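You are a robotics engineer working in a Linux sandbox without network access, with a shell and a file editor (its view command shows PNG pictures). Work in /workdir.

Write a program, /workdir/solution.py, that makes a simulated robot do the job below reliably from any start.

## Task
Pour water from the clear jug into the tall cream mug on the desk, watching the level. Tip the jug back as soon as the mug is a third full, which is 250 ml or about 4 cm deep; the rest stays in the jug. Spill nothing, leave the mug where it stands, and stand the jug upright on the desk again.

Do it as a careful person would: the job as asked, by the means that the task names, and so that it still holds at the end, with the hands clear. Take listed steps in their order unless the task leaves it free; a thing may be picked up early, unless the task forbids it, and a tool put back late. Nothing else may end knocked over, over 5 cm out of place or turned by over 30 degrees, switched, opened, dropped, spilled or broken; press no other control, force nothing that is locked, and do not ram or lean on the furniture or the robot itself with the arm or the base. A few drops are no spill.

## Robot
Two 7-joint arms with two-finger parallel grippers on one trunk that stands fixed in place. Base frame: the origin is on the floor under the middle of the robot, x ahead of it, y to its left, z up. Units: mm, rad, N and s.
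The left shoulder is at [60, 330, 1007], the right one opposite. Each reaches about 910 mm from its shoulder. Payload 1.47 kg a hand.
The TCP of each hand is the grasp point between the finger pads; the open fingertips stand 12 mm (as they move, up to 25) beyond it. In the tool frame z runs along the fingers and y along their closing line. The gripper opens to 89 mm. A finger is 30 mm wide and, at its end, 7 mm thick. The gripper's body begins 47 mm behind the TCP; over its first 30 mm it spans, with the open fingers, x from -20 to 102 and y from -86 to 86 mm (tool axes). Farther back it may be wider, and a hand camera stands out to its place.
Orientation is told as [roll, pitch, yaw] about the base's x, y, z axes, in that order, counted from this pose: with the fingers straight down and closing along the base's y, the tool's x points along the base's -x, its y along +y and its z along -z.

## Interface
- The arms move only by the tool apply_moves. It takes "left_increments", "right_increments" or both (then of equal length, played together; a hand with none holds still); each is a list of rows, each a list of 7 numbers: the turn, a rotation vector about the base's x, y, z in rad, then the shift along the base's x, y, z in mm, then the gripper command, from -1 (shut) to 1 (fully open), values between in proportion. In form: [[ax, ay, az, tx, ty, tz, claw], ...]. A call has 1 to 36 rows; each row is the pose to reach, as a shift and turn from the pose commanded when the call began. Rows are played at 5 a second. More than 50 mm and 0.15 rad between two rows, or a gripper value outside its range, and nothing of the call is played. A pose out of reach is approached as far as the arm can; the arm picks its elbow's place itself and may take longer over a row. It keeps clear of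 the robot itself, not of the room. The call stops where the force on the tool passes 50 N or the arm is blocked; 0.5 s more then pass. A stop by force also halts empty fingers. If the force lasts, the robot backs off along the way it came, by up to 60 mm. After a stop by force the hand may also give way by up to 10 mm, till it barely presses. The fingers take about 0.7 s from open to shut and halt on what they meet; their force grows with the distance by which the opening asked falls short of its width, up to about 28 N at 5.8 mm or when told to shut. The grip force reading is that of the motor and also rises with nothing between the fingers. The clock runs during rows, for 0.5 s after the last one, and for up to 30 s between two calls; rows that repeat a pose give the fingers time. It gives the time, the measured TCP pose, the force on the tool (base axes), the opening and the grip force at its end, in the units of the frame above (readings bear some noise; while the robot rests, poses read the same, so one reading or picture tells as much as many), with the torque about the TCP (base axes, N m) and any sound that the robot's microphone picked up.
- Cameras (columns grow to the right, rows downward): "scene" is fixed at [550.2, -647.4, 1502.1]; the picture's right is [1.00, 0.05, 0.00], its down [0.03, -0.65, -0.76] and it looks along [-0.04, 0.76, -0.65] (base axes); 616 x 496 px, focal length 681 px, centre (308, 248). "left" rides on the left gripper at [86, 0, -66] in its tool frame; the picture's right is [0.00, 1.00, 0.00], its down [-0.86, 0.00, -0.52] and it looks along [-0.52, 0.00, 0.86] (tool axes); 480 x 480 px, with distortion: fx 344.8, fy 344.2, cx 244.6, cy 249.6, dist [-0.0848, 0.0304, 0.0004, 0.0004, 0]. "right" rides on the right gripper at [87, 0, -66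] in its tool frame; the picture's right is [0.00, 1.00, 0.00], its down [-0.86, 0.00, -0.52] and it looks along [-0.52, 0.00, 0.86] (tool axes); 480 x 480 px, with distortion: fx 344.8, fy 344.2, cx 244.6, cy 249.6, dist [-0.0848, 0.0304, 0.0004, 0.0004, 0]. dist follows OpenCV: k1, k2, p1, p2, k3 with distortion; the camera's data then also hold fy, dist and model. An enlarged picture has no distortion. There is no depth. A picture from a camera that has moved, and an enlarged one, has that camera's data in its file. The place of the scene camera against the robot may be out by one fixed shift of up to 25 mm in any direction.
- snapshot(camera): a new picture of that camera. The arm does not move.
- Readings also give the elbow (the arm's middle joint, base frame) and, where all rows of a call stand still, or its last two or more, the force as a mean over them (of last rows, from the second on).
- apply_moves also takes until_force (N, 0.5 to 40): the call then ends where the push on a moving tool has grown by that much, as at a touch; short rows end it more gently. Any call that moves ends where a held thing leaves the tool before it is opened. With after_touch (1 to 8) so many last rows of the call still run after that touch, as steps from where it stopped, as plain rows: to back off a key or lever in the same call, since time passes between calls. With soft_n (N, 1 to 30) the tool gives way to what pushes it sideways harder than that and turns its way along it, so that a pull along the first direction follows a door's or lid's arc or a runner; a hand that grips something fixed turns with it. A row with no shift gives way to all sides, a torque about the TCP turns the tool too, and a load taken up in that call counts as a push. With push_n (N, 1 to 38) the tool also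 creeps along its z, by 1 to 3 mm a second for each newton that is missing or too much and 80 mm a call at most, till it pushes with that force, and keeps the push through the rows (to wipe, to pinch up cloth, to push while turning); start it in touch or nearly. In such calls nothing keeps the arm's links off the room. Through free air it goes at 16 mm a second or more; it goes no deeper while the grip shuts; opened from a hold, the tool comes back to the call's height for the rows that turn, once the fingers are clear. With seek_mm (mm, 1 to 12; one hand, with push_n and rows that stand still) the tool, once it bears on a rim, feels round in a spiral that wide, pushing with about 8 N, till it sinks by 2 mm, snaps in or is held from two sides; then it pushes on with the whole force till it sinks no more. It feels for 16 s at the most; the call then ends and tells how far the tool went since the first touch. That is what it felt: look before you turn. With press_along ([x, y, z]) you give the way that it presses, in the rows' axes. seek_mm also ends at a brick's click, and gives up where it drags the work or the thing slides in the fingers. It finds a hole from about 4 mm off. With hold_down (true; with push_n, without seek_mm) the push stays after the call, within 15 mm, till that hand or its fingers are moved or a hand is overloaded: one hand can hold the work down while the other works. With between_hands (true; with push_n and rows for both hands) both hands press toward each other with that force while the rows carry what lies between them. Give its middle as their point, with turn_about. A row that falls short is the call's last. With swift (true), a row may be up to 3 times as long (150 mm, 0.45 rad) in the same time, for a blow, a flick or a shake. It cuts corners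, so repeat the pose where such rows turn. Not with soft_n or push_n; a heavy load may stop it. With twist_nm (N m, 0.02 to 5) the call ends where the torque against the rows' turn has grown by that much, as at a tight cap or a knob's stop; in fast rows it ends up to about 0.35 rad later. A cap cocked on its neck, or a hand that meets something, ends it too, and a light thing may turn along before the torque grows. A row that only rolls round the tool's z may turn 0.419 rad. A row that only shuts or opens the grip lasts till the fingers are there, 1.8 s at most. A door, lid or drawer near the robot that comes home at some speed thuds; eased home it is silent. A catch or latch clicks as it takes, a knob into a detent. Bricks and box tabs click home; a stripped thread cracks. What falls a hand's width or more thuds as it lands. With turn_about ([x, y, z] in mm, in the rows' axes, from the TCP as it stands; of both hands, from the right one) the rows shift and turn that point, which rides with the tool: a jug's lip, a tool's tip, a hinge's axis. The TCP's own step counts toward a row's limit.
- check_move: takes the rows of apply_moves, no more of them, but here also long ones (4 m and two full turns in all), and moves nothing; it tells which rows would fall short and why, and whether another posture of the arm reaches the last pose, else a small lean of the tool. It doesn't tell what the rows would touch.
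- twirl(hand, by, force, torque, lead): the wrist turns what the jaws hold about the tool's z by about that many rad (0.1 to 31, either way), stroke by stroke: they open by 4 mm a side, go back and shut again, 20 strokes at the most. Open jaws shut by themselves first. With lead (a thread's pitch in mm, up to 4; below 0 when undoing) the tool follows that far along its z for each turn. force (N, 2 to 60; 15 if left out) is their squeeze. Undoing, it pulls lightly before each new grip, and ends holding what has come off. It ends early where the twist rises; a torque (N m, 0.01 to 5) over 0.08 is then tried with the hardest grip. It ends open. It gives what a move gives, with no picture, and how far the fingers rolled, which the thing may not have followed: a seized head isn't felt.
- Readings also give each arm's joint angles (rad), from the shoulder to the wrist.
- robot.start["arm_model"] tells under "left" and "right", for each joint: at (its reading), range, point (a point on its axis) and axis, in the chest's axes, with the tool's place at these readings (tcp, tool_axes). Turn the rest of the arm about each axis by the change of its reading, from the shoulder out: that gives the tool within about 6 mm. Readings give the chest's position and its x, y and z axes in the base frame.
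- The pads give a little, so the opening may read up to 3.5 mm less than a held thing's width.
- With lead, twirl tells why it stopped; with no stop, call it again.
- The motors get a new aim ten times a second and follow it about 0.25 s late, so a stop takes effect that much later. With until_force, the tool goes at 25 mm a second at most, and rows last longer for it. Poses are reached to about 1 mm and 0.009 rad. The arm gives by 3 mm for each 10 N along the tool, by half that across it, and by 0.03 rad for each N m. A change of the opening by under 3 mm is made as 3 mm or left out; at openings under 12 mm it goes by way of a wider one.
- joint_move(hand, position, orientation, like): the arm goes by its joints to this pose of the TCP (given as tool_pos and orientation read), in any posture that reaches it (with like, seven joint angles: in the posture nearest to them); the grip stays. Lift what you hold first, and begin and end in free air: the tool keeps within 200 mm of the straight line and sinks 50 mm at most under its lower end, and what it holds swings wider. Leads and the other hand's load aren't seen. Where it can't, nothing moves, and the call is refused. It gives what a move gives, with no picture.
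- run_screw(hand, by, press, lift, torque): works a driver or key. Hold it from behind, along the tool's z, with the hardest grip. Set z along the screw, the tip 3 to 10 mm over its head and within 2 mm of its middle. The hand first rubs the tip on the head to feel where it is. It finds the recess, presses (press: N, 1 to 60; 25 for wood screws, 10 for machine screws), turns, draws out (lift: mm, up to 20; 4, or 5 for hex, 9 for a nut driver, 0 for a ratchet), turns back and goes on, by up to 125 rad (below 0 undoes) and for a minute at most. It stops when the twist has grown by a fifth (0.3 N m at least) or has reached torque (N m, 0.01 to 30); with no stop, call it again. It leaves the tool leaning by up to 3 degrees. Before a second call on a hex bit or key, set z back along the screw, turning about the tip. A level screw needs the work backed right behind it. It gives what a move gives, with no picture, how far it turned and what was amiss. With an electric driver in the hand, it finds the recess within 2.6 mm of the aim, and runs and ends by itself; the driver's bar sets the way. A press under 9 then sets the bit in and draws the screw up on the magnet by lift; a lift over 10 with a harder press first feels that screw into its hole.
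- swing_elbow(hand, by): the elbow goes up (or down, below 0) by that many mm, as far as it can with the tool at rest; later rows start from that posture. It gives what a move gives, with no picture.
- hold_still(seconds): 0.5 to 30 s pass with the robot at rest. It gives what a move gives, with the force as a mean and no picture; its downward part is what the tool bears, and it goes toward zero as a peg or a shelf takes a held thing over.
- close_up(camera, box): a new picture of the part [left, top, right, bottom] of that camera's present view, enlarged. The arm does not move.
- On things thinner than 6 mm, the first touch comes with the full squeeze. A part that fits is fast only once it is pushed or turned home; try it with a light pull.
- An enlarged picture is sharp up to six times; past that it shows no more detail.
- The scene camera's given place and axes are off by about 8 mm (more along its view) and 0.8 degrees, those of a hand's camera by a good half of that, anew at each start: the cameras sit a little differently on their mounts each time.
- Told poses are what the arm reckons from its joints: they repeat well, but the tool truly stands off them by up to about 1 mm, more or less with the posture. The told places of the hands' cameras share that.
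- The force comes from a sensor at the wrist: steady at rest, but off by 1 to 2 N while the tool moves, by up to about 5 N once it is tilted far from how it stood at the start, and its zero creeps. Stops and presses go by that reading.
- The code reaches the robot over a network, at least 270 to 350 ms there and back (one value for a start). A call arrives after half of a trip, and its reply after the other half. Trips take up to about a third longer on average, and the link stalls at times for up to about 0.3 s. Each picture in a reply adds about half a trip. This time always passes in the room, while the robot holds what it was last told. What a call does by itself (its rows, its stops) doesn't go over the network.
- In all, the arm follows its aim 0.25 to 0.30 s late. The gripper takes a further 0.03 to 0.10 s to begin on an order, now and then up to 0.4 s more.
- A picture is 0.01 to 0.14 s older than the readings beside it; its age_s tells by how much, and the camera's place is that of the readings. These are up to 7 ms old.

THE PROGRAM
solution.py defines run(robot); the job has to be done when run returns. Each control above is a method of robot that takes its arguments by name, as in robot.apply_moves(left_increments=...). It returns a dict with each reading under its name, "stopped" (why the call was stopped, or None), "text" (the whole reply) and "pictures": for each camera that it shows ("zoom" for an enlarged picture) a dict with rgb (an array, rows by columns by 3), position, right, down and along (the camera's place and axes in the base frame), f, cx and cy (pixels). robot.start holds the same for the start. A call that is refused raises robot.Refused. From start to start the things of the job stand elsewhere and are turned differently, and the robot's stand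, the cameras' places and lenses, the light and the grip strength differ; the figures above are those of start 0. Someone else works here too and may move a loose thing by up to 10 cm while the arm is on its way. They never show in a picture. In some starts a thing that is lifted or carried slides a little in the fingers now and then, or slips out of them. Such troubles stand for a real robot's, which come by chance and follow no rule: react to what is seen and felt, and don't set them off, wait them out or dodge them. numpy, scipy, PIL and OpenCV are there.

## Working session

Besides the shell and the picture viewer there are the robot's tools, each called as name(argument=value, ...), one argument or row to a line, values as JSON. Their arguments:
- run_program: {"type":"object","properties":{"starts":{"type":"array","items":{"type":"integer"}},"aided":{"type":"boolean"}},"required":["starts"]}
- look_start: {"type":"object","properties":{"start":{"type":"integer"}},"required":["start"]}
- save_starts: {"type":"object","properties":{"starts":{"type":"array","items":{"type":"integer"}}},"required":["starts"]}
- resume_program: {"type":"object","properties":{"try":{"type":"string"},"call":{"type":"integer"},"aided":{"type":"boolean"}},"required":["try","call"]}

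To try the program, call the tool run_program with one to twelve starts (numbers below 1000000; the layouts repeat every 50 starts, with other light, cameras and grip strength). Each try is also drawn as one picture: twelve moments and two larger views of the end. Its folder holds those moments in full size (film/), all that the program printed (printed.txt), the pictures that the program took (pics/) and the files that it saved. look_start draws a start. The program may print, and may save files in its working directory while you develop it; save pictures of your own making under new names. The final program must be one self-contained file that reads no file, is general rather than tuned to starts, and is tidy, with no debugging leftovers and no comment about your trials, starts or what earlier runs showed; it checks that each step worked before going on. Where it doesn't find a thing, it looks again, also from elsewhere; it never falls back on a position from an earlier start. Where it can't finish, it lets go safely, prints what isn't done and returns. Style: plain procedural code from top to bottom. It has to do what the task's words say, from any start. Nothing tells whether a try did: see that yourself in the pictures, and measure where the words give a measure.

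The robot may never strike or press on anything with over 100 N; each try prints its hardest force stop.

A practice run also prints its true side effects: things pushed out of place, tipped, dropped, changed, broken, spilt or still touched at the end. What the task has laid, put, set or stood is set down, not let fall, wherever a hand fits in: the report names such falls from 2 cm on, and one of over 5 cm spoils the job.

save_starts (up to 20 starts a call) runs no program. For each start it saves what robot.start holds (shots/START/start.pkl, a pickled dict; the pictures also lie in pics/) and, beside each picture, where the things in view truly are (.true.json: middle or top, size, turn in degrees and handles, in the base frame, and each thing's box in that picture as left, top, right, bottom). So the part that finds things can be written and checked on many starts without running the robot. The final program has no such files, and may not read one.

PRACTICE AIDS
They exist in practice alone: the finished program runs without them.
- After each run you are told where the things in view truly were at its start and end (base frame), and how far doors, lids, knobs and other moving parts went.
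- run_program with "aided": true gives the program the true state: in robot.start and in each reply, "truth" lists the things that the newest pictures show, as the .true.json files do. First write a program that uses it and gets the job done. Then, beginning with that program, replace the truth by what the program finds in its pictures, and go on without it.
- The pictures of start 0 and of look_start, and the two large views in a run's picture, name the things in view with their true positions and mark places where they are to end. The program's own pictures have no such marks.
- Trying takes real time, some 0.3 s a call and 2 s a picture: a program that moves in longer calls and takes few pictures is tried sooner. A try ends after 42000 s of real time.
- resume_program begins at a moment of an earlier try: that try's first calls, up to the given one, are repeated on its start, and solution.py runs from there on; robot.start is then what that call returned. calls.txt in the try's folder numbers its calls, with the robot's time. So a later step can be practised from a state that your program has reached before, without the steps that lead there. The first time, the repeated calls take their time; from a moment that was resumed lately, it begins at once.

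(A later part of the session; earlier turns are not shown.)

```bash
cd /workdir; ls; ls dev runs; wc -l dev/main.py; cat dev/main.py | sed -n 1,420p
```

```text
dev
pics
runs
shots
solution.py
start0
tab.py
dev:
base.py
e1.py
e2.py
e3.py
e4.py
e5.py
e6.py
e7.py
edges.json
kin.py
lv.py
main.py
mk.sh
plan.py
see.py
t1.py
t2.py
t3.py
t4.py
t5.py
t6.py
t7.py
t8.py
tab2.py
util.py
v.py
wrap.py

runs:
002_start1
004_start0
005_start4
006_start16
007_start6
008_start16
009_start16
010_start1
010_start10
010_start13
010_start18
010_start21
010_start22
010_start5
010_start9
011_start3
012_start3
013_start6
949 dev/main.py
"""Pours 250 ml of water from the clear jug into the cream mug and stands the jug up again.

One hand takes the jug from the side, with a finger through its handle; the camera of the other
hand watches the level in the mug. Upright, the full jug is too much of a lever for that grip, so
it is first rolled onto the edge of its foot and carried tilted. Where the handle points the wrong
way, the jug is turned beforehand with a pinch on its rim.

Units: mm, rad, N, ml. A pose is (place, axes). The jug's frame has its origin in the middle of
the foot, x toward the handle and z up. A stand is (place, yaw) of the upright jug.
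"""
import warnings

import cv2
import numpy as np
from scipy.optimize import least_squares
from scipy.spatial.transform import Rotation

X, Y, Z = np.eye(3)
DEG = np.pi / 180

# The robot
HANDS = ("left", "right")
OTHER = {"left": "right", "right": "left"}
SIDE = {"left": 1, "right": -1}
SHOULDER = {hand: np.array([60.0, 330.0 * SIDE[hand], 1007.0]) for hand in HANDS}
FINGERS_DOWN = np.diag([-1.0, 1.0, -1.0])
CAMERA_AT = np.array([86.0, 0.0, -66.0])
CAMERA_AXES = Rotation.from_euler("zy", [90 * DEG, -31.1 * DEG]).as_matrix()
ELBOW_UP = [0.0, 0.4, 0.0, 1.5, 0.0, 1.0, 0.0]
WRIST_REACH = 615.0
OPEN, HALF_OPEN, SHUT = 1.0, 0.0, -1.0
HAND_BALLS = np.array([[0, 0, -10, 40], [0, 35, -75, 48], [0, -35, -75, 48], [86, 0, -66, 35],
                       [0, 0, -140, 60], [0, 0, -200, 60], [-40, 0, -260, 80]], float)

# The desk: its height, and what stands on it as (y from, y to, z from, z to, distance behind the front edge)
DESK = 740.0
DESK_AREA = (np.array([720.0, 40.0]), (260.0, 520.0))
SURVEY_AT = {"left": np.array([690.0, 200.0, 850.0]), "right": np.array([660.0, -150.0, 850.0])}
FURNITURE = ((-900, 900, 740, 1320, 377),   # shelf and screens
             (-300, 190, 740, 790, 267),    # tablet, leaning back
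             (-300, 190, 790, 840, 290),
             (-300, 190, 840, 890, 313),
             (-300, 190, 890, 945, 335),
             (375, 560, 950, 1085, 277))    # lamp
MOUSE_MAT_Y = -335.0

# The jug and the mug
RIM_HEIGHT = {"jug": 209.0, "mug": 135.0}
HANDLE = np.array([105.5, 0.0, 128.0])
LIP = np.array([-61.0, 0.0, 210.0])
FOOT_EDGE = np.array([-54.0, 0.0, 4.0])
JUG_BALLS = np.array([[0, 0, 25, 60], [0, 0, 70, 60], [0, 0, 125, 55], [0, 0, 180, 55],
                      [-45, 0, 200, 20], [85, 0, 160, 30], [85, 0, 100, 30]], float)
MUG_REACH = 93.0
MUG_BORE = 46.0
ML_PER_MM = np.pi * MUG_BORE ** 2 / 1000
ML_PER_N = 1000 / 9.81
CARRY_TILT, READY_TILT, LAST_TILT = 48 * DEG, 54 * DEG, 100 * DEG
CARRY_HEIGHT = DESK + 205

# The pour
WANTED, ENOUGH = 250.0, 225.0
PORTION = 48.0          # for each step of tilt; enough for a steady stream, as a trickle sprays
ML_PER_DEG = 24.5
AT_ONCE = 0.6           # the share of the water set going that arrives within one step
RUN_ON = 0.3            # the share of a step's water that still follows when the jug is tipped back

AROUND = np.arange(0, 360, 4) * DEG


class Trouble(Exception):
    """A step has not worked."""


# ---------------------------------------------------------------- geometry

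def unit(vector):
    return vector / np.linalg.norm(vector)


def turn(axis, angle):
    return Rotation.from_rotvec(axis * angle).as_matrix()


def spoke(angle):
    """Level unit vectors that point along these angles."""
    return np.stack([np.cos(angle), np.sin(angle), np.zeros_like(angle)], -1)


def bearing(vector):
    return np.arctan2(vector[1], vector[0])


def wrapped(angle):
    return (angle + np.pi) % (2 * np.pi) - np.pi


def apart(a, b):
    return np.linalg.norm((a - b)[:2])


def shifted(pose, by):
    return pose[0] + by, pose[1]


def turn_between(a, b):
    return Rotation.from_matrix(b[1] @ a[1].T).as_rotvec()


def between(a, b, share):
    return a[0] + share * (b[0] - a[0]), turn(turn_between(a, b), share) @ a[1]


def eased(count):
    """Shares of a way that begins and ends gently."""
    return (1 - np.cos(np.arange(1, count + 1) * np.pi / count)) / 2


# ---------------------------------------------------------------- moving

def measured_pose(reply, hand):
    axes = Rotation.from_euler("xyz", reply[hand + "_orientation"]).as_matrix() @ FINGERS_DOWN
    return np.array(reply[hand + "_tool_pos"], float), axes


def rows_for(s, hand, poses):
    aim = s["aim"][hand]
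    rows = [np.r_[turn_between(aim, pose), pose[0] - aim[0], s["grip"][hand]].tolist() for pose in poses]
    return {hand + "_increments": rows}


def play(s, hand, poses, **options):
    """Plays the poses as rows. Tells whether the hand went all the way."""
    for first in range(0, len(poses), 36):
        part = poses[first:first + 36]
        reply = s["reply"] = s["robot"].apply_moves(**rows_for(s, hand, part), **options)
        if reply["stopped"] or "out of reach" in reply["text"]:
            s["aim"][hand] = measured_pose(reply, hand)
            return False
        s["aim"][hand] = part[-1]
    return True


def try_move(s, hand, pose, step=45.0, turn_step=0.13, **options):
    """Goes straight to the pose, by at most step and turn_step a row."""
    aim = s["aim"][hand]
    rows = max(np.linalg.norm(pose[0] - aim[0]) / step, np.linalg.norm(turn_between(aim, pose)) / turn_step)
    shares = eased(int(rows * np.pi / 2) + 1)
    return play(s, hand, [between(aim, pose, share) for share in shares], **options)


def move(s, hand, pose, step=45.0, turn_step=0.13):
    if not try_move(s, hand, pose, step, turn_step):
        raise Trouble(f"the {hand} hand did not get through ({s['reply']['stopped'] or 'out of reach'})")


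def set_grip(s, hand, grip):
    """Opens or shuts the fingers and gives their opening."""
    s["grip"][hand] = grip
    play(s, hand, [s["aim"][hand]] * 5)
    return s["reply"][hand + "_grip_width"]


def downward_force(s, hand, seconds=0.6):
    s["reply"] = s["robot"].hold_still(seconds=seconds)
    return -s["reply"][hand + "_mean force"][2]


def in_reach(s, hand, poses):
    return "every row is in reach" in s["robot"].check_move(**rows_for(s, hand, poses))["text"]


def wrist_distance(hand, pose):
    """How far the wrist joint has to be from the shoulder for this pose."""
    place, axes = pose
    outward = Z + spoke(bearing(place - SHOULDER[hand]))
    across = unit(outward - axes[:, 2] * (outward @ axes[:, 2]))
    return np.linalg.norm(place - 247 * axes[:, 2] - 76 * across - SHOULDER[hand])


def look_pose(hand, target, distance, elevation, roll=0.0):
    """The pose from which the hand's camera looks down at the target, from the side of its own shoulder."""
    back = spoke(bearing(SHOULDER[hand] - target))
    along = -np.cos(elevation) * back - np.sin(elevation) * Z
    down = turn(along, roll) @ unit(back - along * (back @ along))
    axes = np.column_stack([np.cross(down, along), down, along]) @ CAMERA_AXES.T
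    return target - distance * along - axes @ CAMERA_AT, axes


def survey_pose(hand):
    return look_pose(hand, SURVEY_AT[hand], 560, 78 * DEG)


def park(s, hand):
    s["grip"][hand] = OPEN
    move(s, hand, survey_pose(hand))
    s["aim"][hand] = measured_pose(s["reply"], hand)[0], s["aim"][hand][1]


def fingers_down(hand, place):
    """The pose with the fingers down and the wrist in the middle of its turn."""
    ahead = spoke(bearing(place - SHOULDER[hand]))
    return place, np.column_stack([ahead, np.cross(-Z, ahead), -Z])


def withdraw(s, hand):
    """Takes the empty hand straight up, clear of the things on the desk, and parks it."""
    place, axes = s["aim"][hand]
    clear = np.r_[place[:2], max(place[2], DESK + 310)]
    move(s, hand, (clear, axes), 30)
    if axes[2, 2] < -0.8:
        move(s, hand, fingers_down(hand, clear))
    park(s, hand)


def raise_arms(s):
    """Brings both arms from wherever they start into the survey pose, elbows up."""
    waiting = list(HANDS)
    for hand in HANDS * 2:
        if hand in waiting:
            place, axes = survey_pose(hand)
            with warnings.catch_warnings():
                warnings.simplefilter("ignore")
                angles = Rotation.from_matrix(axes @ FINGERS_DOWN).as_euler("xyz")
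            try:
                s["reply"] = s["robot"].joint_move(hand=hand, position=place.tolist(),
                                                   orientation=angles.tolist(), like=ELBOW_UP)
            except s["robot"].Refused:
                continue
            s["aim"][hand] = measured_pose(s["reply"], hand) if s["reply"]["stopped"] else (place, axes)
            waiting.remove(hand)
    for hand in waiting:
        park(s, hand)


# ---------------------------------------------------------------- pictures

def project(pic, points):
    rays = points - pic["position"]
    depth = np.maximum(rays @ pic["along"], 1.0)
    x, y = rays @ pic["right"] / depth, rays @ pic["down"] / depth
    k1, k2 = pic["dist"][:2] if "dist" in pic else (0.0, 0.0)
    off_axis = np.minimum(x * x + y * y, 1.5)
    gain = 1 + k1 * off_axis + k2 * off_axis ** 2
    return np.stack([pic["cx"] + pic["f"] * gain * x, pic["cy"] + pic.get("fy", pic["f"]) * gain * y], -1)


def sample(pic, layer, points):
    """The layer's values where the picture shows these points; NaN outside it."""
    return cv2.remap(layer, project(pic, points).astype(np.float32), None, cv2.INTER_LINEAR, borderValue=np.nan)


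def log_channel(pic, channel):
    return np.log(pic["rgb"][..., channel].astype(np.float32) + 25)


def camera_axes(pic):
    return np.column_stack([pic["right"], pic["down"], pic["along"]])


def take_picture(s, camera, around=None, radius=None):
    """A whole picture, or a close-up of the ball around a point, with the camera's place corrected."""
    if around is None:
        pic = s["robot"].snapshot(camera=camera)["pictures"][camera]
    else:
        lens = s["robot"].start["pictures"][camera]
        place, axes = s["aim"][camera]
        x, y, depth = (around - place - axes @ CAMERA_AT) @ axes @ CAMERA_AXES
        size = lens["rgb"].shape[0]
        half = np.clip(lens["f"] * radius / depth, size / 12, size / 2)
        middle = np.clip(np.array([lens["cx"], lens["cy"]]) + lens["f"] * np.array([x, y]) / depth, half, size - half)
        box = np.r_[middle - half, middle + half].round().astype(int).tolist()
        pic = s["robot"].close_up(camera=camera, box=box)["pictures"]["zoom"]
    return dict(pic, position=pic["position"] + camera_axes(pic) @ s["camera_error"][camera])


def rim_radius(thing, angle):
    """The rim's middle line; the jug's has its spout at 180 degrees."""
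    if thing == "mug":
        return np.full(np.shape(angle), 49.3)
    return 48.5 + 12.5 * np.exp(-(wrapped(angle - np.pi) / 0.328) ** 2)


def rim_layer(pic, thing):
    return log_channel(pic, 0 if thing == "jug" else 2)


def rim_contrast(thing, across, blur):
    """How much a line looks like the rim: the jug's is a dark stroke, the mug's a bright band.

    across(offset) gives the picture's values so many mm outside the line.
    """
    if thing == "jug":
        contrast = np.minimum(across(-2 - blur), across(2 + blur)) - (across(-0.6) + across(0.6)) / 2
    else:
        contrast = across(2 - blur) - across(2 + blur) + across(blur - 2) - across(-2 - blur)
    return np.nan_to_num(contrast)


def rim_candidates(pic, thing, middle, axes, extent):
    """The places within extent of middle, in the plane of axes, that are most clearly ringed by a rim."""
    step, border = 1.5, 40
    us, vs = (np.arange(-half - border * step, half + border * step, step) for half in extent)
    grid = middle + us[:, None, None] * axes[:, 0] + vs[None, :, None] * axes[:, 1]
    pixels_a_step = pic["f"] * step / np.linalg.norm(middle - pic["position"])
    flat = sample(pic, cv2.GaussianBlur(rim_layer(pic, thing), (0, 0), 0.4 * pixels_a_step), grid)
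    score = np.zeros((len(us) - 2 * border, len(vs) - 2 * border), np.float32)

    def ring_part(way, radius):
        def across(offset):
            i, j = np.rint(border + way[:2] * (radius + offset) / step).astype(int)
            return flat[i:i + score.shape[0], j:j + score.shape[1]]
        return rim_contrast(thing, across, 2.2)

    for way in spoke(AROUND[::2]):
        score += np.clip(np.max([ring_part(way, radius) for radius in (47.5, 49.0, 50.5)], 0), 0, 0.5)
    places = []
    for _ in range(4):
        i, j = np.unravel_index(score.argmax(), score.shape)
        places.append(grid[i + border, j + border])
        score[max(i - 8, 0):i + 9, max(j - 8, 0):j + 9] = 0
    return places


def fit_rim(pic, thing, middle, axes, scale=1.0):
    """Fits the outline in the plane of axes. "seen" is the share of it that the picture bears out."""
    layer = rim_layer(pic, thing)
    blur = np.clip(1.3 * np.linalg.norm(middle - pic["position"]) / pic["f"], 0.8, 2.2)
    radius = rim_radius(thing, AROUND)
    slope = (rim_radius(thing, AROUND + 0.01) - rim_radius(thing, AROUND - 0.01)) / 0.02
    cos, sin = np.cos(AROUND), np.sin(AROUND)
    effect = np.column_stack([cos + sin * slope / radius, sin - cos * slope / radius, -slope, radius])
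    for reach in (5.0, 3.0, 2.0):
        offsets = np.arange(-reach, reach + 0.01, 0.25)
        ways = (spoke(AROUND) @ axes.T)[:, None]
        radii = (scale * radius[:, None] + offsets)[..., None]
        contrast = rim_contrast(thing, lambda offset: sample(pic, layer, middle + ways * (radii + offset)), blur)
        miss, weight = offsets[contrast.argmax(1)], np.clip(contrast.max(1) / 0.3, 0, 1)
        change = least_squares(lambda c: np.r_[weight * (effect @ c - miss), c * [0.02, 0.02, 2, 8]],
                               np.zeros(4), loss="cauchy", f_scale=0.7).x
        middle, axes, scale = middle + axes[:, :2] @ change[:2], axes @ turn(Z, change[2]), scale + change[3]
    return {"middle": middle, "axes": axes, "scale": scale, "pic": pic,
            "by_size": pic["position"] + (middle - pic["position"]) / scale,
            "seen": np.mean(weight * (np.abs(effect @ change - miss) < 1.0))}


def fit_spout(rim):
    """Turns a fitted jug rim so that its spout lies where the dark line leaves the circle."""
    layer = rim_layer(rim["pic"], "jug")
    sector = np.arange(164, 197, 4) * DEG
    ways = spoke(AROUND[:, None] + sector) @ rim["axes"].T

    def support(radius):
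        def contrast(shift):
            radii = (rim["scale"] * radius + shift)[:, None]
            return rim_contrast("jug", lambda offset: sample(rim["pic"], layer, rim["middle"] + ways * (radii + offset)), 2.0)
        return np.clip(np.max([contrast(shift) for shift in (-1, 0, 1)], 0), 0, 0.5).sum(1)

    score = support(rim_radius("jug", sector)) - support(rim_radius("jug", 0 * sector))
    return fit_rim(rim["pic"], "jug", rim["middle"], rim["axes"] @ turn(Z, AROUND[score.argmax()]), rim["scale"])


def find_rim(pic, thing, middle, extent, axes=np.eye(3)):
    """The thing's rim within extent of middle, or None."""
    rims = [fit_rim(pic, thing, place, axes) for place in rim_candidates(pic, thing, middle, axes, extent)]
    if thing == "jug":
        rims = [fit_spout(rim) for rim in rims]
    rim = max(rims, key=lambda rim: rim["seen"])
    return rim if rim["seen"] > (0.45 if thing == "jug" else 0.55) and abs(rim["scale"] - 1) < 0.1 else None


def find_on_desk(pic, thing):
    middle, extent = DESK_AREA
    return find_rim(pic, thing, np.r_[middle, DESK + RIM_HEIGHT[thing]], extent)


def find_desk_edge(pic):
    """The x at which the orange desk top begins, or None."""
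    xs, ys = np.arange(380.0, 720.0), np.arange(-330.0, 430.0, 4)
    grid = np.stack(np.meshgrid(xs, ys, [DESK], indexing="ij"), -1)[:, :, 0]
    warmth = sample(pic, log_channel(pic, 0) - log_channel(pic, 2), grid)
    steps = np.nan_to_num(warmth[8:] - warmth[:-8])
    strength = np.convolve(np.clip(steps, 0, 0.5).mean(1), np.ones(5) / 5, "same")
    return xs[strength.argmax() + 4] if strength.max() > 0.1 else None


def far_wall(rim, layer):
    """Heights over the mug's foot, and the layer's values there on the inner wall that faces the camera."""
    pic = dict(rim["pic"], position=rim["pic"]["position"] + rim["middle"] - rim["by_size"])
    heights = np.arange(-10.0, 90.0, 0.25)
    ways = spoke(bearing(rim["middle"] - pic["position"]) + np.arange(-30, 31) * DEG)
    wall = rim["middle"] + MUG_BORE * ways + (heights - RIM_HEIGHT["mug"])[:, None, None] * Z
    return heights, np.median(sample(pic, layer, wall), 1)


def step_in(heights, values, low, high):
    """The height between low and high where the values rise most, and by how much."""
    kernel = np.r_[np.ones(8), 0, -np.ones(8)] / 8
    rise = np.nan_to_num(np.convolve(values, kernel, "same")) * ((heights > low) & (heights < high))
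    return heights[rise.argmax()], rise.max()


def floor_height(rim):
    """The height of the dark line at which the empty mug's floor meets its wall."""
    heights, values = far_wall(rim, log_channel(rim["pic"], 1))
    height, rise = step_in(heights, values, 2, 13)
    return height if rise > 0.03 else 7.5


def volume_seen(s, rim, about):
    """The ml in the mug by the line where grey water meets the cream wall, looked for near about; or None."""
    expected = s["floor"] + about / ML_PER_MM
    heights, values = far_wall(rim, log_channel(rim["pic"], 0) - log_channel(rim["pic"], 2))
    height, rise = step_in(heights, values, expected - 12, expected + 12)
    if rise > 0.045:
        return max(height - s["floor"], 0) * ML_PER_MM
    return 0.0 if about < 30 else None


# ---------------------------------------------------------------- finding things
```

```bash
cd /workdir; cat dev/main.py | sed -n 421,1000p
```

```text
def rim_at(s, thing):
    return s[thing]["middle"]


def stand_of(rim):
    return rim["middle"] - RIM_HEIGHT["jug"] * Z, bearing(rim["axes"][:, 0])


def sight(s, hand, thing):
    """The thing's rim in a close-up of the place where it was last seen, or None."""
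    return find_rim(take_picture(s, hand, rim_at(s, thing), 95), thing, rim_at(s, thing), (30, 30))


def search(s, thing, hands):
    """Looks for the thing all over the desk, from one place after another."""
    for shift in (0 * X, -130 * Y, 130 * Y, -90 * X):
        for hand in hands:
            move(s, hand, look_pose(hand, SURVEY_AT[hand] + shift, 560, 78 * DEG))
            rim = find_on_desk(take_picture(s, hand), thing)
            park(s, hand)
            if rim:
                return rim
        rim = find_on_desk(take_picture(s, "scene"), thing)
        if rim:
            return rim
    raise Trouble(f"the {thing} is not to be seen standing on the desk")


def view_of(s, hand, thing, distance, elevation):
    """A look pose for the thing, from farther back where the arm is too short."""
    poses = [look_pose(hand, rim_at(s, thing), distance + more, elevation - less * DEG)
             for more, less in ((0, 0), (50, 0), (100, 1), (150, 2), (200, 3), (250, 8), (300, 14))]
    return next((pose for pose in poses if wrist_distance(hand, pose) < WRIST_REACH), poses[-1])


def locate(s, hand, thing, distance, elevation, free_hands):
    """Takes a close look at the thing, following it if it has gone elsewhere. The hand stays there."""
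    for _ in range(4):
        move(s, hand, view_of(s, hand, thing, distance, elevation))
        rim = sight(s, hand, thing)
        if rim:
            s[thing] = rim
            return rim
        rim = find_on_desk(take_picture(s, hand), thing)
        if not rim:
            park(s, hand)
        s[thing] = rim or search(s, thing, free_hands)
    raise Trouble(f"no clear view of the {thing}")


def calibrate(s, hand, thing):
    """Finds how far the camera sits off its told place, from three differently rolled views of a rim."""
    for _ in range(3):
        rims = [locate(s, hand, thing, 340, 70 * DEG, HANDS)]
        for roll in (-35 * DEG, 35 * DEG):
            if try_move(s, hand, look_pose(hand, rim_at(s, thing), 340, 68 * DEG, roll)):
                rims.append(sight(s, hand, thing))
        if len(rims) < 3 or not all(rims):
            continue
        system = np.vstack([np.hstack([-camera_axes(rim["pic"]), np.eye(3)[:, :2]]) for rim in rims])
        seen = np.concatenate([rim["by_size"] - rim_at(s, thing)[2] * Z for rim in rims])
        answer = np.linalg.lstsq(system, seen, rcond=None)[0]
        if np.abs(system @ answer - seen).max() < 3.0:
            s["camera_error"][hand] = s["camera_error"][hand] + answer[:3]
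            s[thing] = dict(rims[0], middle=np.r_[answer[3:], rim_at(s, thing)[2]])
            break
    park(s, hand)


def survey(s):
    raise_arms(s)
    pics = {hand: take_picture(s, hand) for hand in HANDS}
    edges = [edge for edge in map(find_desk_edge, pics.values()) if edge]
    s["edge"] = np.mean(edges) if edges else find_desk_edge(take_picture(s, "scene"))
    if not s["edge"]:
        raise Trouble("the desk's front edge is not to be seen")
    for hand, thing in (("right", "jug"), ("left", "mug")):
        s[thing] = find_on_desk(pics[hand], thing) or find_on_desk(pics[OTHER[hand]], thing) or search(s, thing, HANDS)
    calibrate(s, "left", "mug")
    calibrate(s, "right", "jug")


def look_again(s, thing):
    hand = min(HANDS, key=lambda hand: apart(rim_at(s, thing), SHOULDER[hand]))
    locate(s, hand, thing, 360, 70 * DEG, HANDS)
    park(s, hand)


def jug_is_at(rim, stand):
    return rim and apart(stand_of(rim)[0], stand[0]) < 7 and abs(wrapped(stand_of(rim)[1] - stand[1])) < 7 * DEG


def mug_has_moved(s, pic):
    """Whether the picture shows the mug away from where it was last seen."""
    rim = find_on_desk(pic, "mug")
    moved = rim and apart(rim["middle"], rim_at(s, "mug")) > 20
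    if moved:
        s["mug"] = rim
    return moved


# ---------------------------------------------------------------- planning

def tipped(stand, tilt):
    """The jug's pose when it is rolled from its stand onto the foot's edge under the spout."""
    upright = turn(Z, stand[1])
    axes = upright @ turn(Y, -tilt)
    return stand[0] + upright @ (FOOT_EDGE - FOOT_EDGE[2] * tilt * X) - axes @ FOOT_EDGE, axes


def hanging(lip, yaw, tilt):
    axes = turn(Z, yaw) @ turn(Y, -tilt)
    return lip - axes @ LIP, axes


def pouring(s, yaw, tilt):
    """The jug's pose with its lip just above the mug's mouth; higher while the tilt is small."""
    return hanging(rim_at(s, "mug") + 17 * spoke(yaw) + (14 + 1.6 * max(0, 69 - tilt / DEG)) * Z, yaw, tilt)


def aloft(jug):
    """The pose straight above this one in which the jug is carried, high enough to pass over the mug."""
    place, axes = hanging(jug[0] + jug[1] @ LIP, bearing(jug[1][:, 1]) - 90 * DEG, CARRY_TILT)
    return np.r_[place[:2], CARRY_HEIGHT], axes


def on_handle(hand, jug, slid=np.zeros(3)):
    """The hand's pose on the handle of a jug in this pose."""
    forward = -SIDE[hand] * Y
    grip = turn(Y, 8 * DEG) @ turn(X, SIDE[hand] * 10 * DEG) @ np.column_stack([Z, np.cross(forward, Z), forward])
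    return jug[0] + jug[1] @ (HANDLE - slid), jug[1] @ grip


def beside_handle(hand, stand):
    pose = on_handle(hand, tipped(stand, 0))
    return shifted(pose, -70 * pose[1][:, 2])


def placed(balls, pose):
    return np.column_stack([pose[0] + balls[:, :3] @ pose[1].T, balls[:, 3]])


def room_to_furniture(s, balls):
    x, y, z, radius = balls.T
    gaps = [np.linalg.norm([np.maximum(s["edge"] + behind - x, 0), y - np.clip(y, y0, y1), z - np.clip(z, z0, z1)], axis=0)
            for y0, y1, z0, z1, behind in FURNITURE]
    return np.min(gaps - radius)


def room_to_mug(s, balls):
    offset = balls[:, :3] - rim_at(s, "mug")
    beside = np.maximum(np.hypot(offset[:, 0], offset[:, 1]) - MUG_REACH, 0)
    return np.min(np.hypot(beside, np.maximum(offset[:, 2], 0)) - balls[:, 3])


def handle_yaw(hand, place, inward):
    """The jug's yaw at which the hand comes at it from its shoulder, turned inward by so much."""
    return bearing(place - SHOULDER[hand]) + SIDE[hand] * (90 * DEG - inward)


def pour_poses(s, hand, yaw):
    jugs = [pouring(s, yaw, tilt) for tilt in (READY_TILT, 75 * DEG, LAST_TILT)]
    jugs.insert(0, aloft(jugs[0]))
    return jugs, [on_handle(hand, jug) for jug in jugs]


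def choose_pour(s, hand):
    """The jug's yaw for pouring with this hand, or None."""
    options = []
    for inward in np.arange(-50, 31, 5) * DEG:
        yaw = handle_yaw(hand, rim_at(s, "mug"), inward)
        jugs, hands = pour_poses(s, hand, yaw)
        balls = np.vstack([placed(JUG_BALLS, jug) for jug in jugs] + [placed(HAND_BALLS, pose) for pose in hands])
        room = room_to_furniture(s, balls)
        stretch = max(wrist_distance(hand, pose) for pose in hands)
        if room > 0 and stretch < WRIST_REACH:
            options.append((abs(inward) / DEG + 2 * max(0, 30 - room) + 0.3 * max(0, stretch - 560), yaw, hands))
    options.sort(key=lambda option: option[0])
    return next((yaw for _, yaw, hands in options[:4] if in_reach(s, hand, hands)), None)


def stand_poses(hand, stand):
    jugs = [tipped(stand, tilt) for tilt in (0, CARRY_TILT / 2, CARRY_TILT)]
    jugs.append(aloft(jugs[-1]))
    beside = beside_handle(hand, stand)
    return jugs, [shifted(beside, 200 * Z), beside] + [on_handle(hand, jug) for jug in jugs]


def stand_suits(s, hand, stand, spare):
    """Whether the hand can take and tip the jug on this stand, with so many mm to spare."""
    place, yaw = stand
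    inward = SIDE[hand] * wrapped(handle_yaw(hand, place, 0) - yaw)
    foot_edge = place + FOOT_EDGE[0] * spoke(yaw)
    if not -35 * DEG < inward < 50 * DEG or foot_edge[0] < s["edge"] + 15 + spare or foot_edge[1] < MOUSE_MAT_Y + spare:
        return False
    jugs, hands = stand_poses(hand, stand)
    balls = np.vstack([placed(JUG_BALLS, jug) for jug in jugs] + [placed(HAND_BALLS, pose) for pose in hands])
    distances = [wrist_distance(hand, pose) for pose in hands]
    return (min(room_to_mug(s, balls), room_to_furniture(s, balls)) > 5 + spare
            and 310 + spare < min(distances) and max(distances) < WRIST_REACH - spare)


def stands_for(s, hand, near):
    """Roomy stands for this hand, the nearest first."""
    places = [np.array([s["edge"] + behind, y, DESK]) for behind in (85, 110, 135, 160)
              for y in np.arange(MOUSE_MAT_Y + 75, 380, 25)]
    for place in sorted(places, key=lambda place: apart(place, near)):
        for inward in (10 * DEG, -10 * DEG, 30 * DEG):
            stand = place, handle_yaw(hand, place, inward)
            same_side = (place[1] < rim_at(s, "mug")[1]) == (near[1] < rim_at(s, "mug")[1])
            if (same_side and apart(place, rim_at(s, "mug")) > MUG_REACH + 135 and stand_suits(s, hand, stand, 15)
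                    and in_reach(s, hand, stand_poses(hand, stand)[1])):
                yield stand


def choose_hand(s):
    """The hand that is to pour, and the stand that the jug has to be brought to first, if any."""
    present = stand_of(s["jug"])
    hands = [hand for hand in HANDS if choose_pour(s, hand) is not None]
    for hand in hands:
        if stand_suits(s, hand, present, 0) and in_reach(s, hand, stand_poses(hand, present)[1]):
            return hand, None
    options = [(hand, next(stands_for(s, hand, present[0]), None)) for hand in hands]
    options = [(hand, stand) for hand, stand in options if stand]
    if not options:
        raise Trouble("neither hand can pour into the mug where it stands")
    return min(options, key=lambda option: apart(option[1][0], present[0])
               + 20 * abs(wrapped(option[1][1] - present[1])) + (100 if option[0] == "left" else 0))


# ---------------------------------------------------------------- turning the jug by its rim

def on_rim(stand, pinch):
    """The hand's pose for a pinch: its angle from the handle, the side its camera is on, and its lean."""
    angle, side, lean = pinch
    outward = spoke(stand[1] + angle)
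    axes = np.column_stack([side * np.cross(outward, Z), -side * outward, -Z]) @ turn(Y, lean)
    return stand[0] + 47.5 * outward + (194 if lean else 184) * Z, axes


def way_of_jug(s, start, goal):
    """Stands from start to goal, which first lead away from the mug if it is near; None if they are not clear."""
    away = (start[0] - rim_at(s, "mug")) * [1, 1, 0]
    clear = start[0] + max(0, MUG_REACH + 130 - np.linalg.norm(away)) * unit(away)
    clear[0] = max(clear[0], min(start[0][0], s["edge"] + 55))
    by = wrapped(goal[1] - start[1])
    way = [start] + [(clear + share * (goal[0] - clear), start[1] + share * by) for share in np.linspace(0, 1, 7)]
    balls = [placed(JUG_BALLS, tipped(stand, 0)) for stand in way]
    for room in (room_to_mug, room_to_furniture):
        if room(s, np.vstack(balls[2:])) < min(room(s, balls[0]), 3):
            return None
    return way


def choose_pinch(s, way):
    """The hand and its poses that take the jug along the way, or None."""
    options = []
    for hand in HANDS:
        for pinch in [(angle * DEG, side, lean * DEG) for angle in (-115, -90, -65, 65, 90, 115)
                      for side in (1, -1) for lean in (0, 30)]:
            poses = [on_rim(stand, pinch) for stand in way]
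            ends = [shifted(poses[0], 110 * Z), shifted(poses[-1], 110 * Z)]
            twist = np.abs(np.unwrap([wrapped(bearing(axes[:, 0]) - bearing(place - SHOULDER[hand]))
                                      for place, axes in poses])).max()
            stretch = max(wrist_distance(hand, pose) for pose in poses + ends)
            room = room_to_furniture(s, np.vstack([placed(HAND_BALLS, pose) for pose in poses]))
            if twist < (60 if pinch[2] else 150) * DEG and stretch < WRIST_REACH + 10 and room > 10:
                cost = 0.3 * twist / DEG + max(0, stretch - 560) + 200 * pinch[2] + 0.3 * abs(abs(pinch[0]) / DEG - 90)
                options.append((cost, hand, [ends[0]] + poses + [ends[1]]))
    options.sort(key=lambda option: option[0])
    return next(((hand, poses) for _, hand, poses in options[:6]
                 if in_reach(s, hand, [fingers_down(hand, poses[0][0])] + poses)), None)


def plan_shift(s, start, goal):
    """The way, hand and poses that bring the jug to the goal, or as far toward it as one pinch goes."""
    shoulder = min(SHOULDER.values(), key=lambda shoulder: apart(start[0], shoulder))
    nearer = np.r_[s["edge"] + 85, start[0][1] + np.clip(shoulder[1] - start[0][1], -40, 40), DESK]
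    halfway = (start[0] + goal[0]) / 2
    for target in (goal, (halfway, goal[1]), (goal[0], start[1]), (halfway, start[1]), (nearer, start[1])):
        if target is goal or apart(target[0], start[0]) > 20 or abs(wrapped(target[1] - start[1])) > 20 * DEG:
            way = way_of_jug(s, start, target)
            choice = way and choose_pinch(s, way)
            if choice:
                return way, *choice
    raise Trouble("the jug cannot be turned where it stands")


def lower_until_standing(s, hand, empty):
    """Lowers the hand until the desk bears what it holds."""
    for _ in range(20):
        load = downward_force(s, hand) - empty
        if load < 2.0:
            return
        try_move(s, hand, shifted(s["aim"][hand], -np.clip(0.45 * load, 2, 5) * Z), 2.5)


def shift_jug(s, goal):
    """Carries the jug by its rim, just clear of the desk, for as long as its whole weight hangs in the fingers."""
    start = stand_of(s["jug"])
    way, hand, (above, *poses, _) = plan_shift(s, start, goal)
    s["grip"][hand] = HALF_OPEN
    move(s, hand, fingers_down(hand, above[0] + 20 * Z))
    move(s, hand, above)
    if not mug_has_moved(s, take_picture(s, OTHER[hand])):
        move(s, hand, shifted(poses[0], 70 * Z))
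        unmoved = jug_is_at(find_rim(take_picture(s, hand), "jug", rim_at(s, "jug"), (15, 15)), start)
        if unmoved and try_move(s, hand, poses[0], 8, until_force=4):
            empty = downward_force(s, hand)
            if 2 < set_grip(s, hand, SHUT) < 14 and try_move(s, hand, shifted(poses[0], 18 * Z), 5):
                for stand, pose in zip(way[1:], poses[1:]):
                    if (downward_force(s, hand) - empty < 6
                            or not try_move(s, hand, shifted(pose, 18 * Z), 10, 0.11, until_force=5)):
                        break
                    s["jug"] = dict(s["jug"], middle=stand[0] + RIM_HEIGHT["jug"] * Z)
            lower_until_standing(s, hand, empty)
            set_grip(s, hand, HALF_OPEN)
    withdraw(s, hand)


# ---------------------------------------------------------------- the jug by its handle

def take_handle(s, hand, stand):
    """Shuts the fingers on the handle while the other hand watches. Tells whether it is held."""
    watcher = OTHER[hand]
    above, beside, grasp = stand_poses(hand, stand)[1][:3]
    s["grip"][hand] = HALF_OPEN
    move(s, hand, above)
    move(s, hand, shifted(beside, 130 * Z))
    if not try_move(s, hand, beside, 8, until_force=5):
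        return False
    move(s, watcher, view_of(s, watcher, "jug", 480, 62 * DEG))
    held = False
    if jug_is_at(sight(s, watcher, "jug"), stand) and try_move(s, hand, grasp, 8, until_force=4):
        s["empty"] = downward_force(s, hand)
        held = (11 < set_grip(s, hand, SHUT) < 22 and jug_is_at(sight(s, watcher, "jug"), stand)
                and not mug_has_moved(s, take_picture(s, watcher)))
    park(s, watcher)
    if not held:
        set_grip(s, hand, HALF_OPEN)
        move(s, hand, beside, 15)
    return held


def held_jug(s, hand):
    """The pose that the jug has in this hand, and its tilt."""
    place, tool = s["aim"][hand]
    axes = tool @ on_handle(hand, (np.zeros(3), np.eye(3)))[1].T
    return (place - axes @ HANDLE, axes), np.arctan2(axes[2, 0], axes[2, 2])


def carry(s, hand, jug, step=25.0, turn_step=0.07):
    move(s, hand, on_handle(hand, jug), step, turn_step)
    if s["reply"][hand + "_grip_width"] < 10:
        raise Trouble("the handle has slipped out of the fingers")


def lift_jug(s, hand, stand):
    """Rolls the jug onto its foot's edge and lifts it."""
    if not play(s, hand, [on_handle(hand, tipped(stand, share * CARRY_TILT)) for share in eased(30)]):
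        raise Trouble("the jug did not tip")
    carry(s, hand, shifted(tipped(stand, CARRY_TILT), 25 * Z), 8)
    if downward_force(s, hand) - s["empty"] < 6:
        raise Trouble("the jug did not come off the desk")
    carry(s, hand, aloft(tipped(stand, CARRY_TILT)))


def slide_in_hand(s, hand, jug):
    """How far the lip is off its place on a jug in this pose, in the jug's frame; None if it is not seen."""
    middle, to_lip = jug[0] + jug[1] @ (RIM_HEIGHT["jug"] * Z), LIP * [1, 1, 0]
    rim = find_rim(take_picture(s, OTHER[hand], middle, 100), "jug", middle, (30, 30), jug[1])
    return rim and (rim["by_size"] + rim["axes"] @ to_lip - middle) @ jug[1] - to_lip


def tilt_jug(s, hand, yaw, slid, start, end, rows):
    tilts = np.linspace(start, end, rows + 1)[1:]
    if not play(s, hand, [on_handle(hand, pouring(s, yaw, tilt), slid) for tilt in tilts]):
        raise Trouble("the jug could not be tilted")
    return end


def watch_level(s, watcher, about):
    """Looks into the mug. Gives whether it is still under the spout, and the volume seen or None."""
    rim = sight(s, watcher, "mug")
    if not rim or apart(rim["middle"], rim_at(s, "mug")) > 8:
        return False, None
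    return True, volume_seen(s, rim, about)


def pour(s, hand, yaw, slid):
    """Tilts the jug step by step, watching the level, and tips it back when that is reached or the mug has gone.

    The weight that the hand loses tells where to look for the level, and steadies its reading against waves.
    """
    weight_at_empty_mug = s["volume"] + ML_PER_N * downward_force(s, hand, 1.5)
    print("gauge %.0f" % weight_at_empty_mug)
    tilt, gain, in_place = READY_TILT, 0.0, True
    while in_place and tilt < LAST_TILT:
        missing = WANTED - s["volume"] - RUN_ON * gain
        if missing < RUN_ON * gain + 3:
            break
        portion = missing / max(1, round(missing / PORTION))
        step = np.clip((portion - (1 - AT_ONCE) * gain) / AT_ONCE, 0, 75) / ML_PER_DEG * DEG
        tilt = tilt_jug(s, hand, yaw, slid, tilt, tilt + step, 6)
        weight = -ML_PER_N * s["reply"][hand + "_ft_force"][2]
        in_place, seen = watch_level(s, OTHER[hand], weight_at_empty_mug - weight)
        if seen is not None:
            weight_at_empty_mug += 0.5 * (seen + weight - weight_at_empty_mug)
        gain = max(weight_at_empty_mug - weight - s["volume"], 0)
        s["volume"] = weight_at_empty_mug - weight
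        print("pour %.1f t %.1f load %.0f seen %s vol %.0f gain %.0f M %s" % (tilt / DEG, s["reply"]["time"], weight, seen and round(seen), s["volume"], gain, s["reply"][hand + "_moment"]))
    tilt_jug(s, hand, yaw, slid, tilt, READY_TILT, int((tilt - READY_TILT) / (2.5 * DEG)) + 1)
    weighed = weight_at_empty_mug - ML_PER_N * downward_force(s, hand, 1.5)
    seen = watch_level(s, OTHER[hand], weighed)[1]
    s["volume"] = weighed if seen is None else seen
    print("after load %.0f seen %s" % (weight_at_empty_mug - weighed, seen))


def fill_mug(s, hand):
    """Brings the lifted jug over the mug and pours, following the mug for as long as this hand reaches it."""
    watcher = OTHER[hand]
    for _ in range(4):
        yaw = choose_pour(s, hand)
        if yaw is None:
            return
        expected = rim_at(s, "mug")
        carry(s, hand, aloft(pouring(s, yaw, READY_TILT)))
        rim = locate(s, watcher, "mug", 500, 62 * DEG, [watcher])
        if apart(rim["middle"], expected) < 15:
            if s["floor"] is None:
                s["floor"] = floor_height(rim)
            raised = shifted(pouring(s, yaw, READY_TILT), 20 * Z)
            carry(s, hand, raised)
            slid = slide_in_hand(s, hand, raised)
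            print("floor", s["floor"], "slid", slid)
            if slid is None:
                slid = np.zeros(3)
            move(s, hand, on_handle(hand, pouring(s, yaw, READY_TILT), slid), 10)
            pour(s, hand, yaw, slid)
            carry(s, hand, aloft(held_jug(s, hand)[0]))
        park(s, watcher)
        if s["volume"] > ENOUGH:
            return


def touch_down(s, hand, stand):
    """Carries the jug to the stand and lowers it until the edge of its foot bears on the desk."""
    landing = tipped(stand, 40 * DEG)
    carry(s, hand, aloft(landing))
    carry(s, hand, shifted(landing, 30 * Z), 22, 0.05)
    if try_move(s, hand, on_handle(hand, shifted(landing, -25 * Z)), 2.5, until_force=4):
        raise Trouble("the desk was not felt under the jug")


def roll_upright(s, hand, stand):
    """Rolls the jug back onto its foot, keeping a part of its weight in the hand until it stands."""
    jug, tilt = held_jug(s, hand)
    high = jug[0][2] - tipped(stand, tilt)[0][2]
    while tilt > -15 * DEG:
        load = downward_force(s, hand, 0.5) - s["empty"]
        print("down %.0f high %.1f load %.1f" % (tilt / DEG, high, load), s["reply"][hand + "_moment"])
        if tilt < 3 * DEG and load < 1.5:
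            return
        if tilt > 10 * DEG:
            high += np.clip(0.3 * (4 - load), -3, 3)
        tilt -= (7 if tilt > 10 * DEG else 2.5) * DEG
        if not try_move(s, hand, on_handle(hand, shifted(tipped(stand, tilt), high * Z)), 10, 0.05):
            return


def put_back(s, hand, stand):
    """Stands the jug up again, from wherever the hand holds it, and lets go of the handle."""
    jug = held_jug(s, hand)[0]
    if (jug[0] + jug[1] @ FOOT_EDGE)[2] < DESK + 12:
        if s["reply"][hand + "_grip_width"] > 10:
            roll_upright(s, hand, stand)
    elif downward_force(s, hand) - s["empty"] > 4:
        carry(s, hand, aloft(jug))
        park(s, OTHER[hand])
        if not stand_suits(s, hand, stand, -5):
            stand = next(stands_for(s, hand, stand[0]), stand)
        touch_down(s, hand, stand)
        roll_upright(s, hand, stand)
        s["jug"] = dict(s["jug"], middle=stand[0] + RIM_HEIGHT["jug"] * Z)
    set_grip(s, hand, HALF_OPEN)
    place, axes = s["aim"][hand]
    move(s, hand, (place - 70 * axes[:, 2], axes), 15)


def pour_with(s, hand):
    """One go at taking the jug, pouring and standing it up again."""
    stand = stand_of(s["jug"])
    if take_handle(s, hand, stand):
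        s["holding"] = True
        try:
            lift_jug(s, hand, stand)
            fill_mug(s, hand)
        except Trouble as trouble:
            print(f"Putting the jug back, since {trouble}.")
        put_back(s, hand, stand)
        s["holding"] = False
    withdraw(s, hand)


# ---------------------------------------------------------------- the job

def run(robot):
    s = {"robot": robot, "reply": robot.start, "volume": 0.0, "floor": None, "holding": False,
         "aim": {hand: measured_pose(robot.start, hand) for hand in HANDS},
         "grip": {hand: OPEN for hand in HANDS},
         "camera_error": {camera: np.zeros(3) for camera in HANDS + ("scene",)}}
    try:
        survey(s)
        for _ in range(10):
            hand, goal = choose_hand(s)
            print("plan", hand, goal and (goal[0], round(goal[1] / DEG)))
            if goal:
                shift_jug(s, goal)
            else:
                pour_with(s, hand)
            look_again(s, "mug")
            look_again(s, "jug")
            if s["volume"] > ENOUGH:
                print(f"Done: the mug holds about {s['volume']:.0f} ml and the jug stands on the desk.")
                return
        raise Trouble("the jug could not be brought to the mug")
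    except (Trouble, robot.Refused) as trouble:
        print(f"Not done, since {trouble}. The mug holds about {s['volume']:.0f} of {WANTED:.0f} ml.")
```

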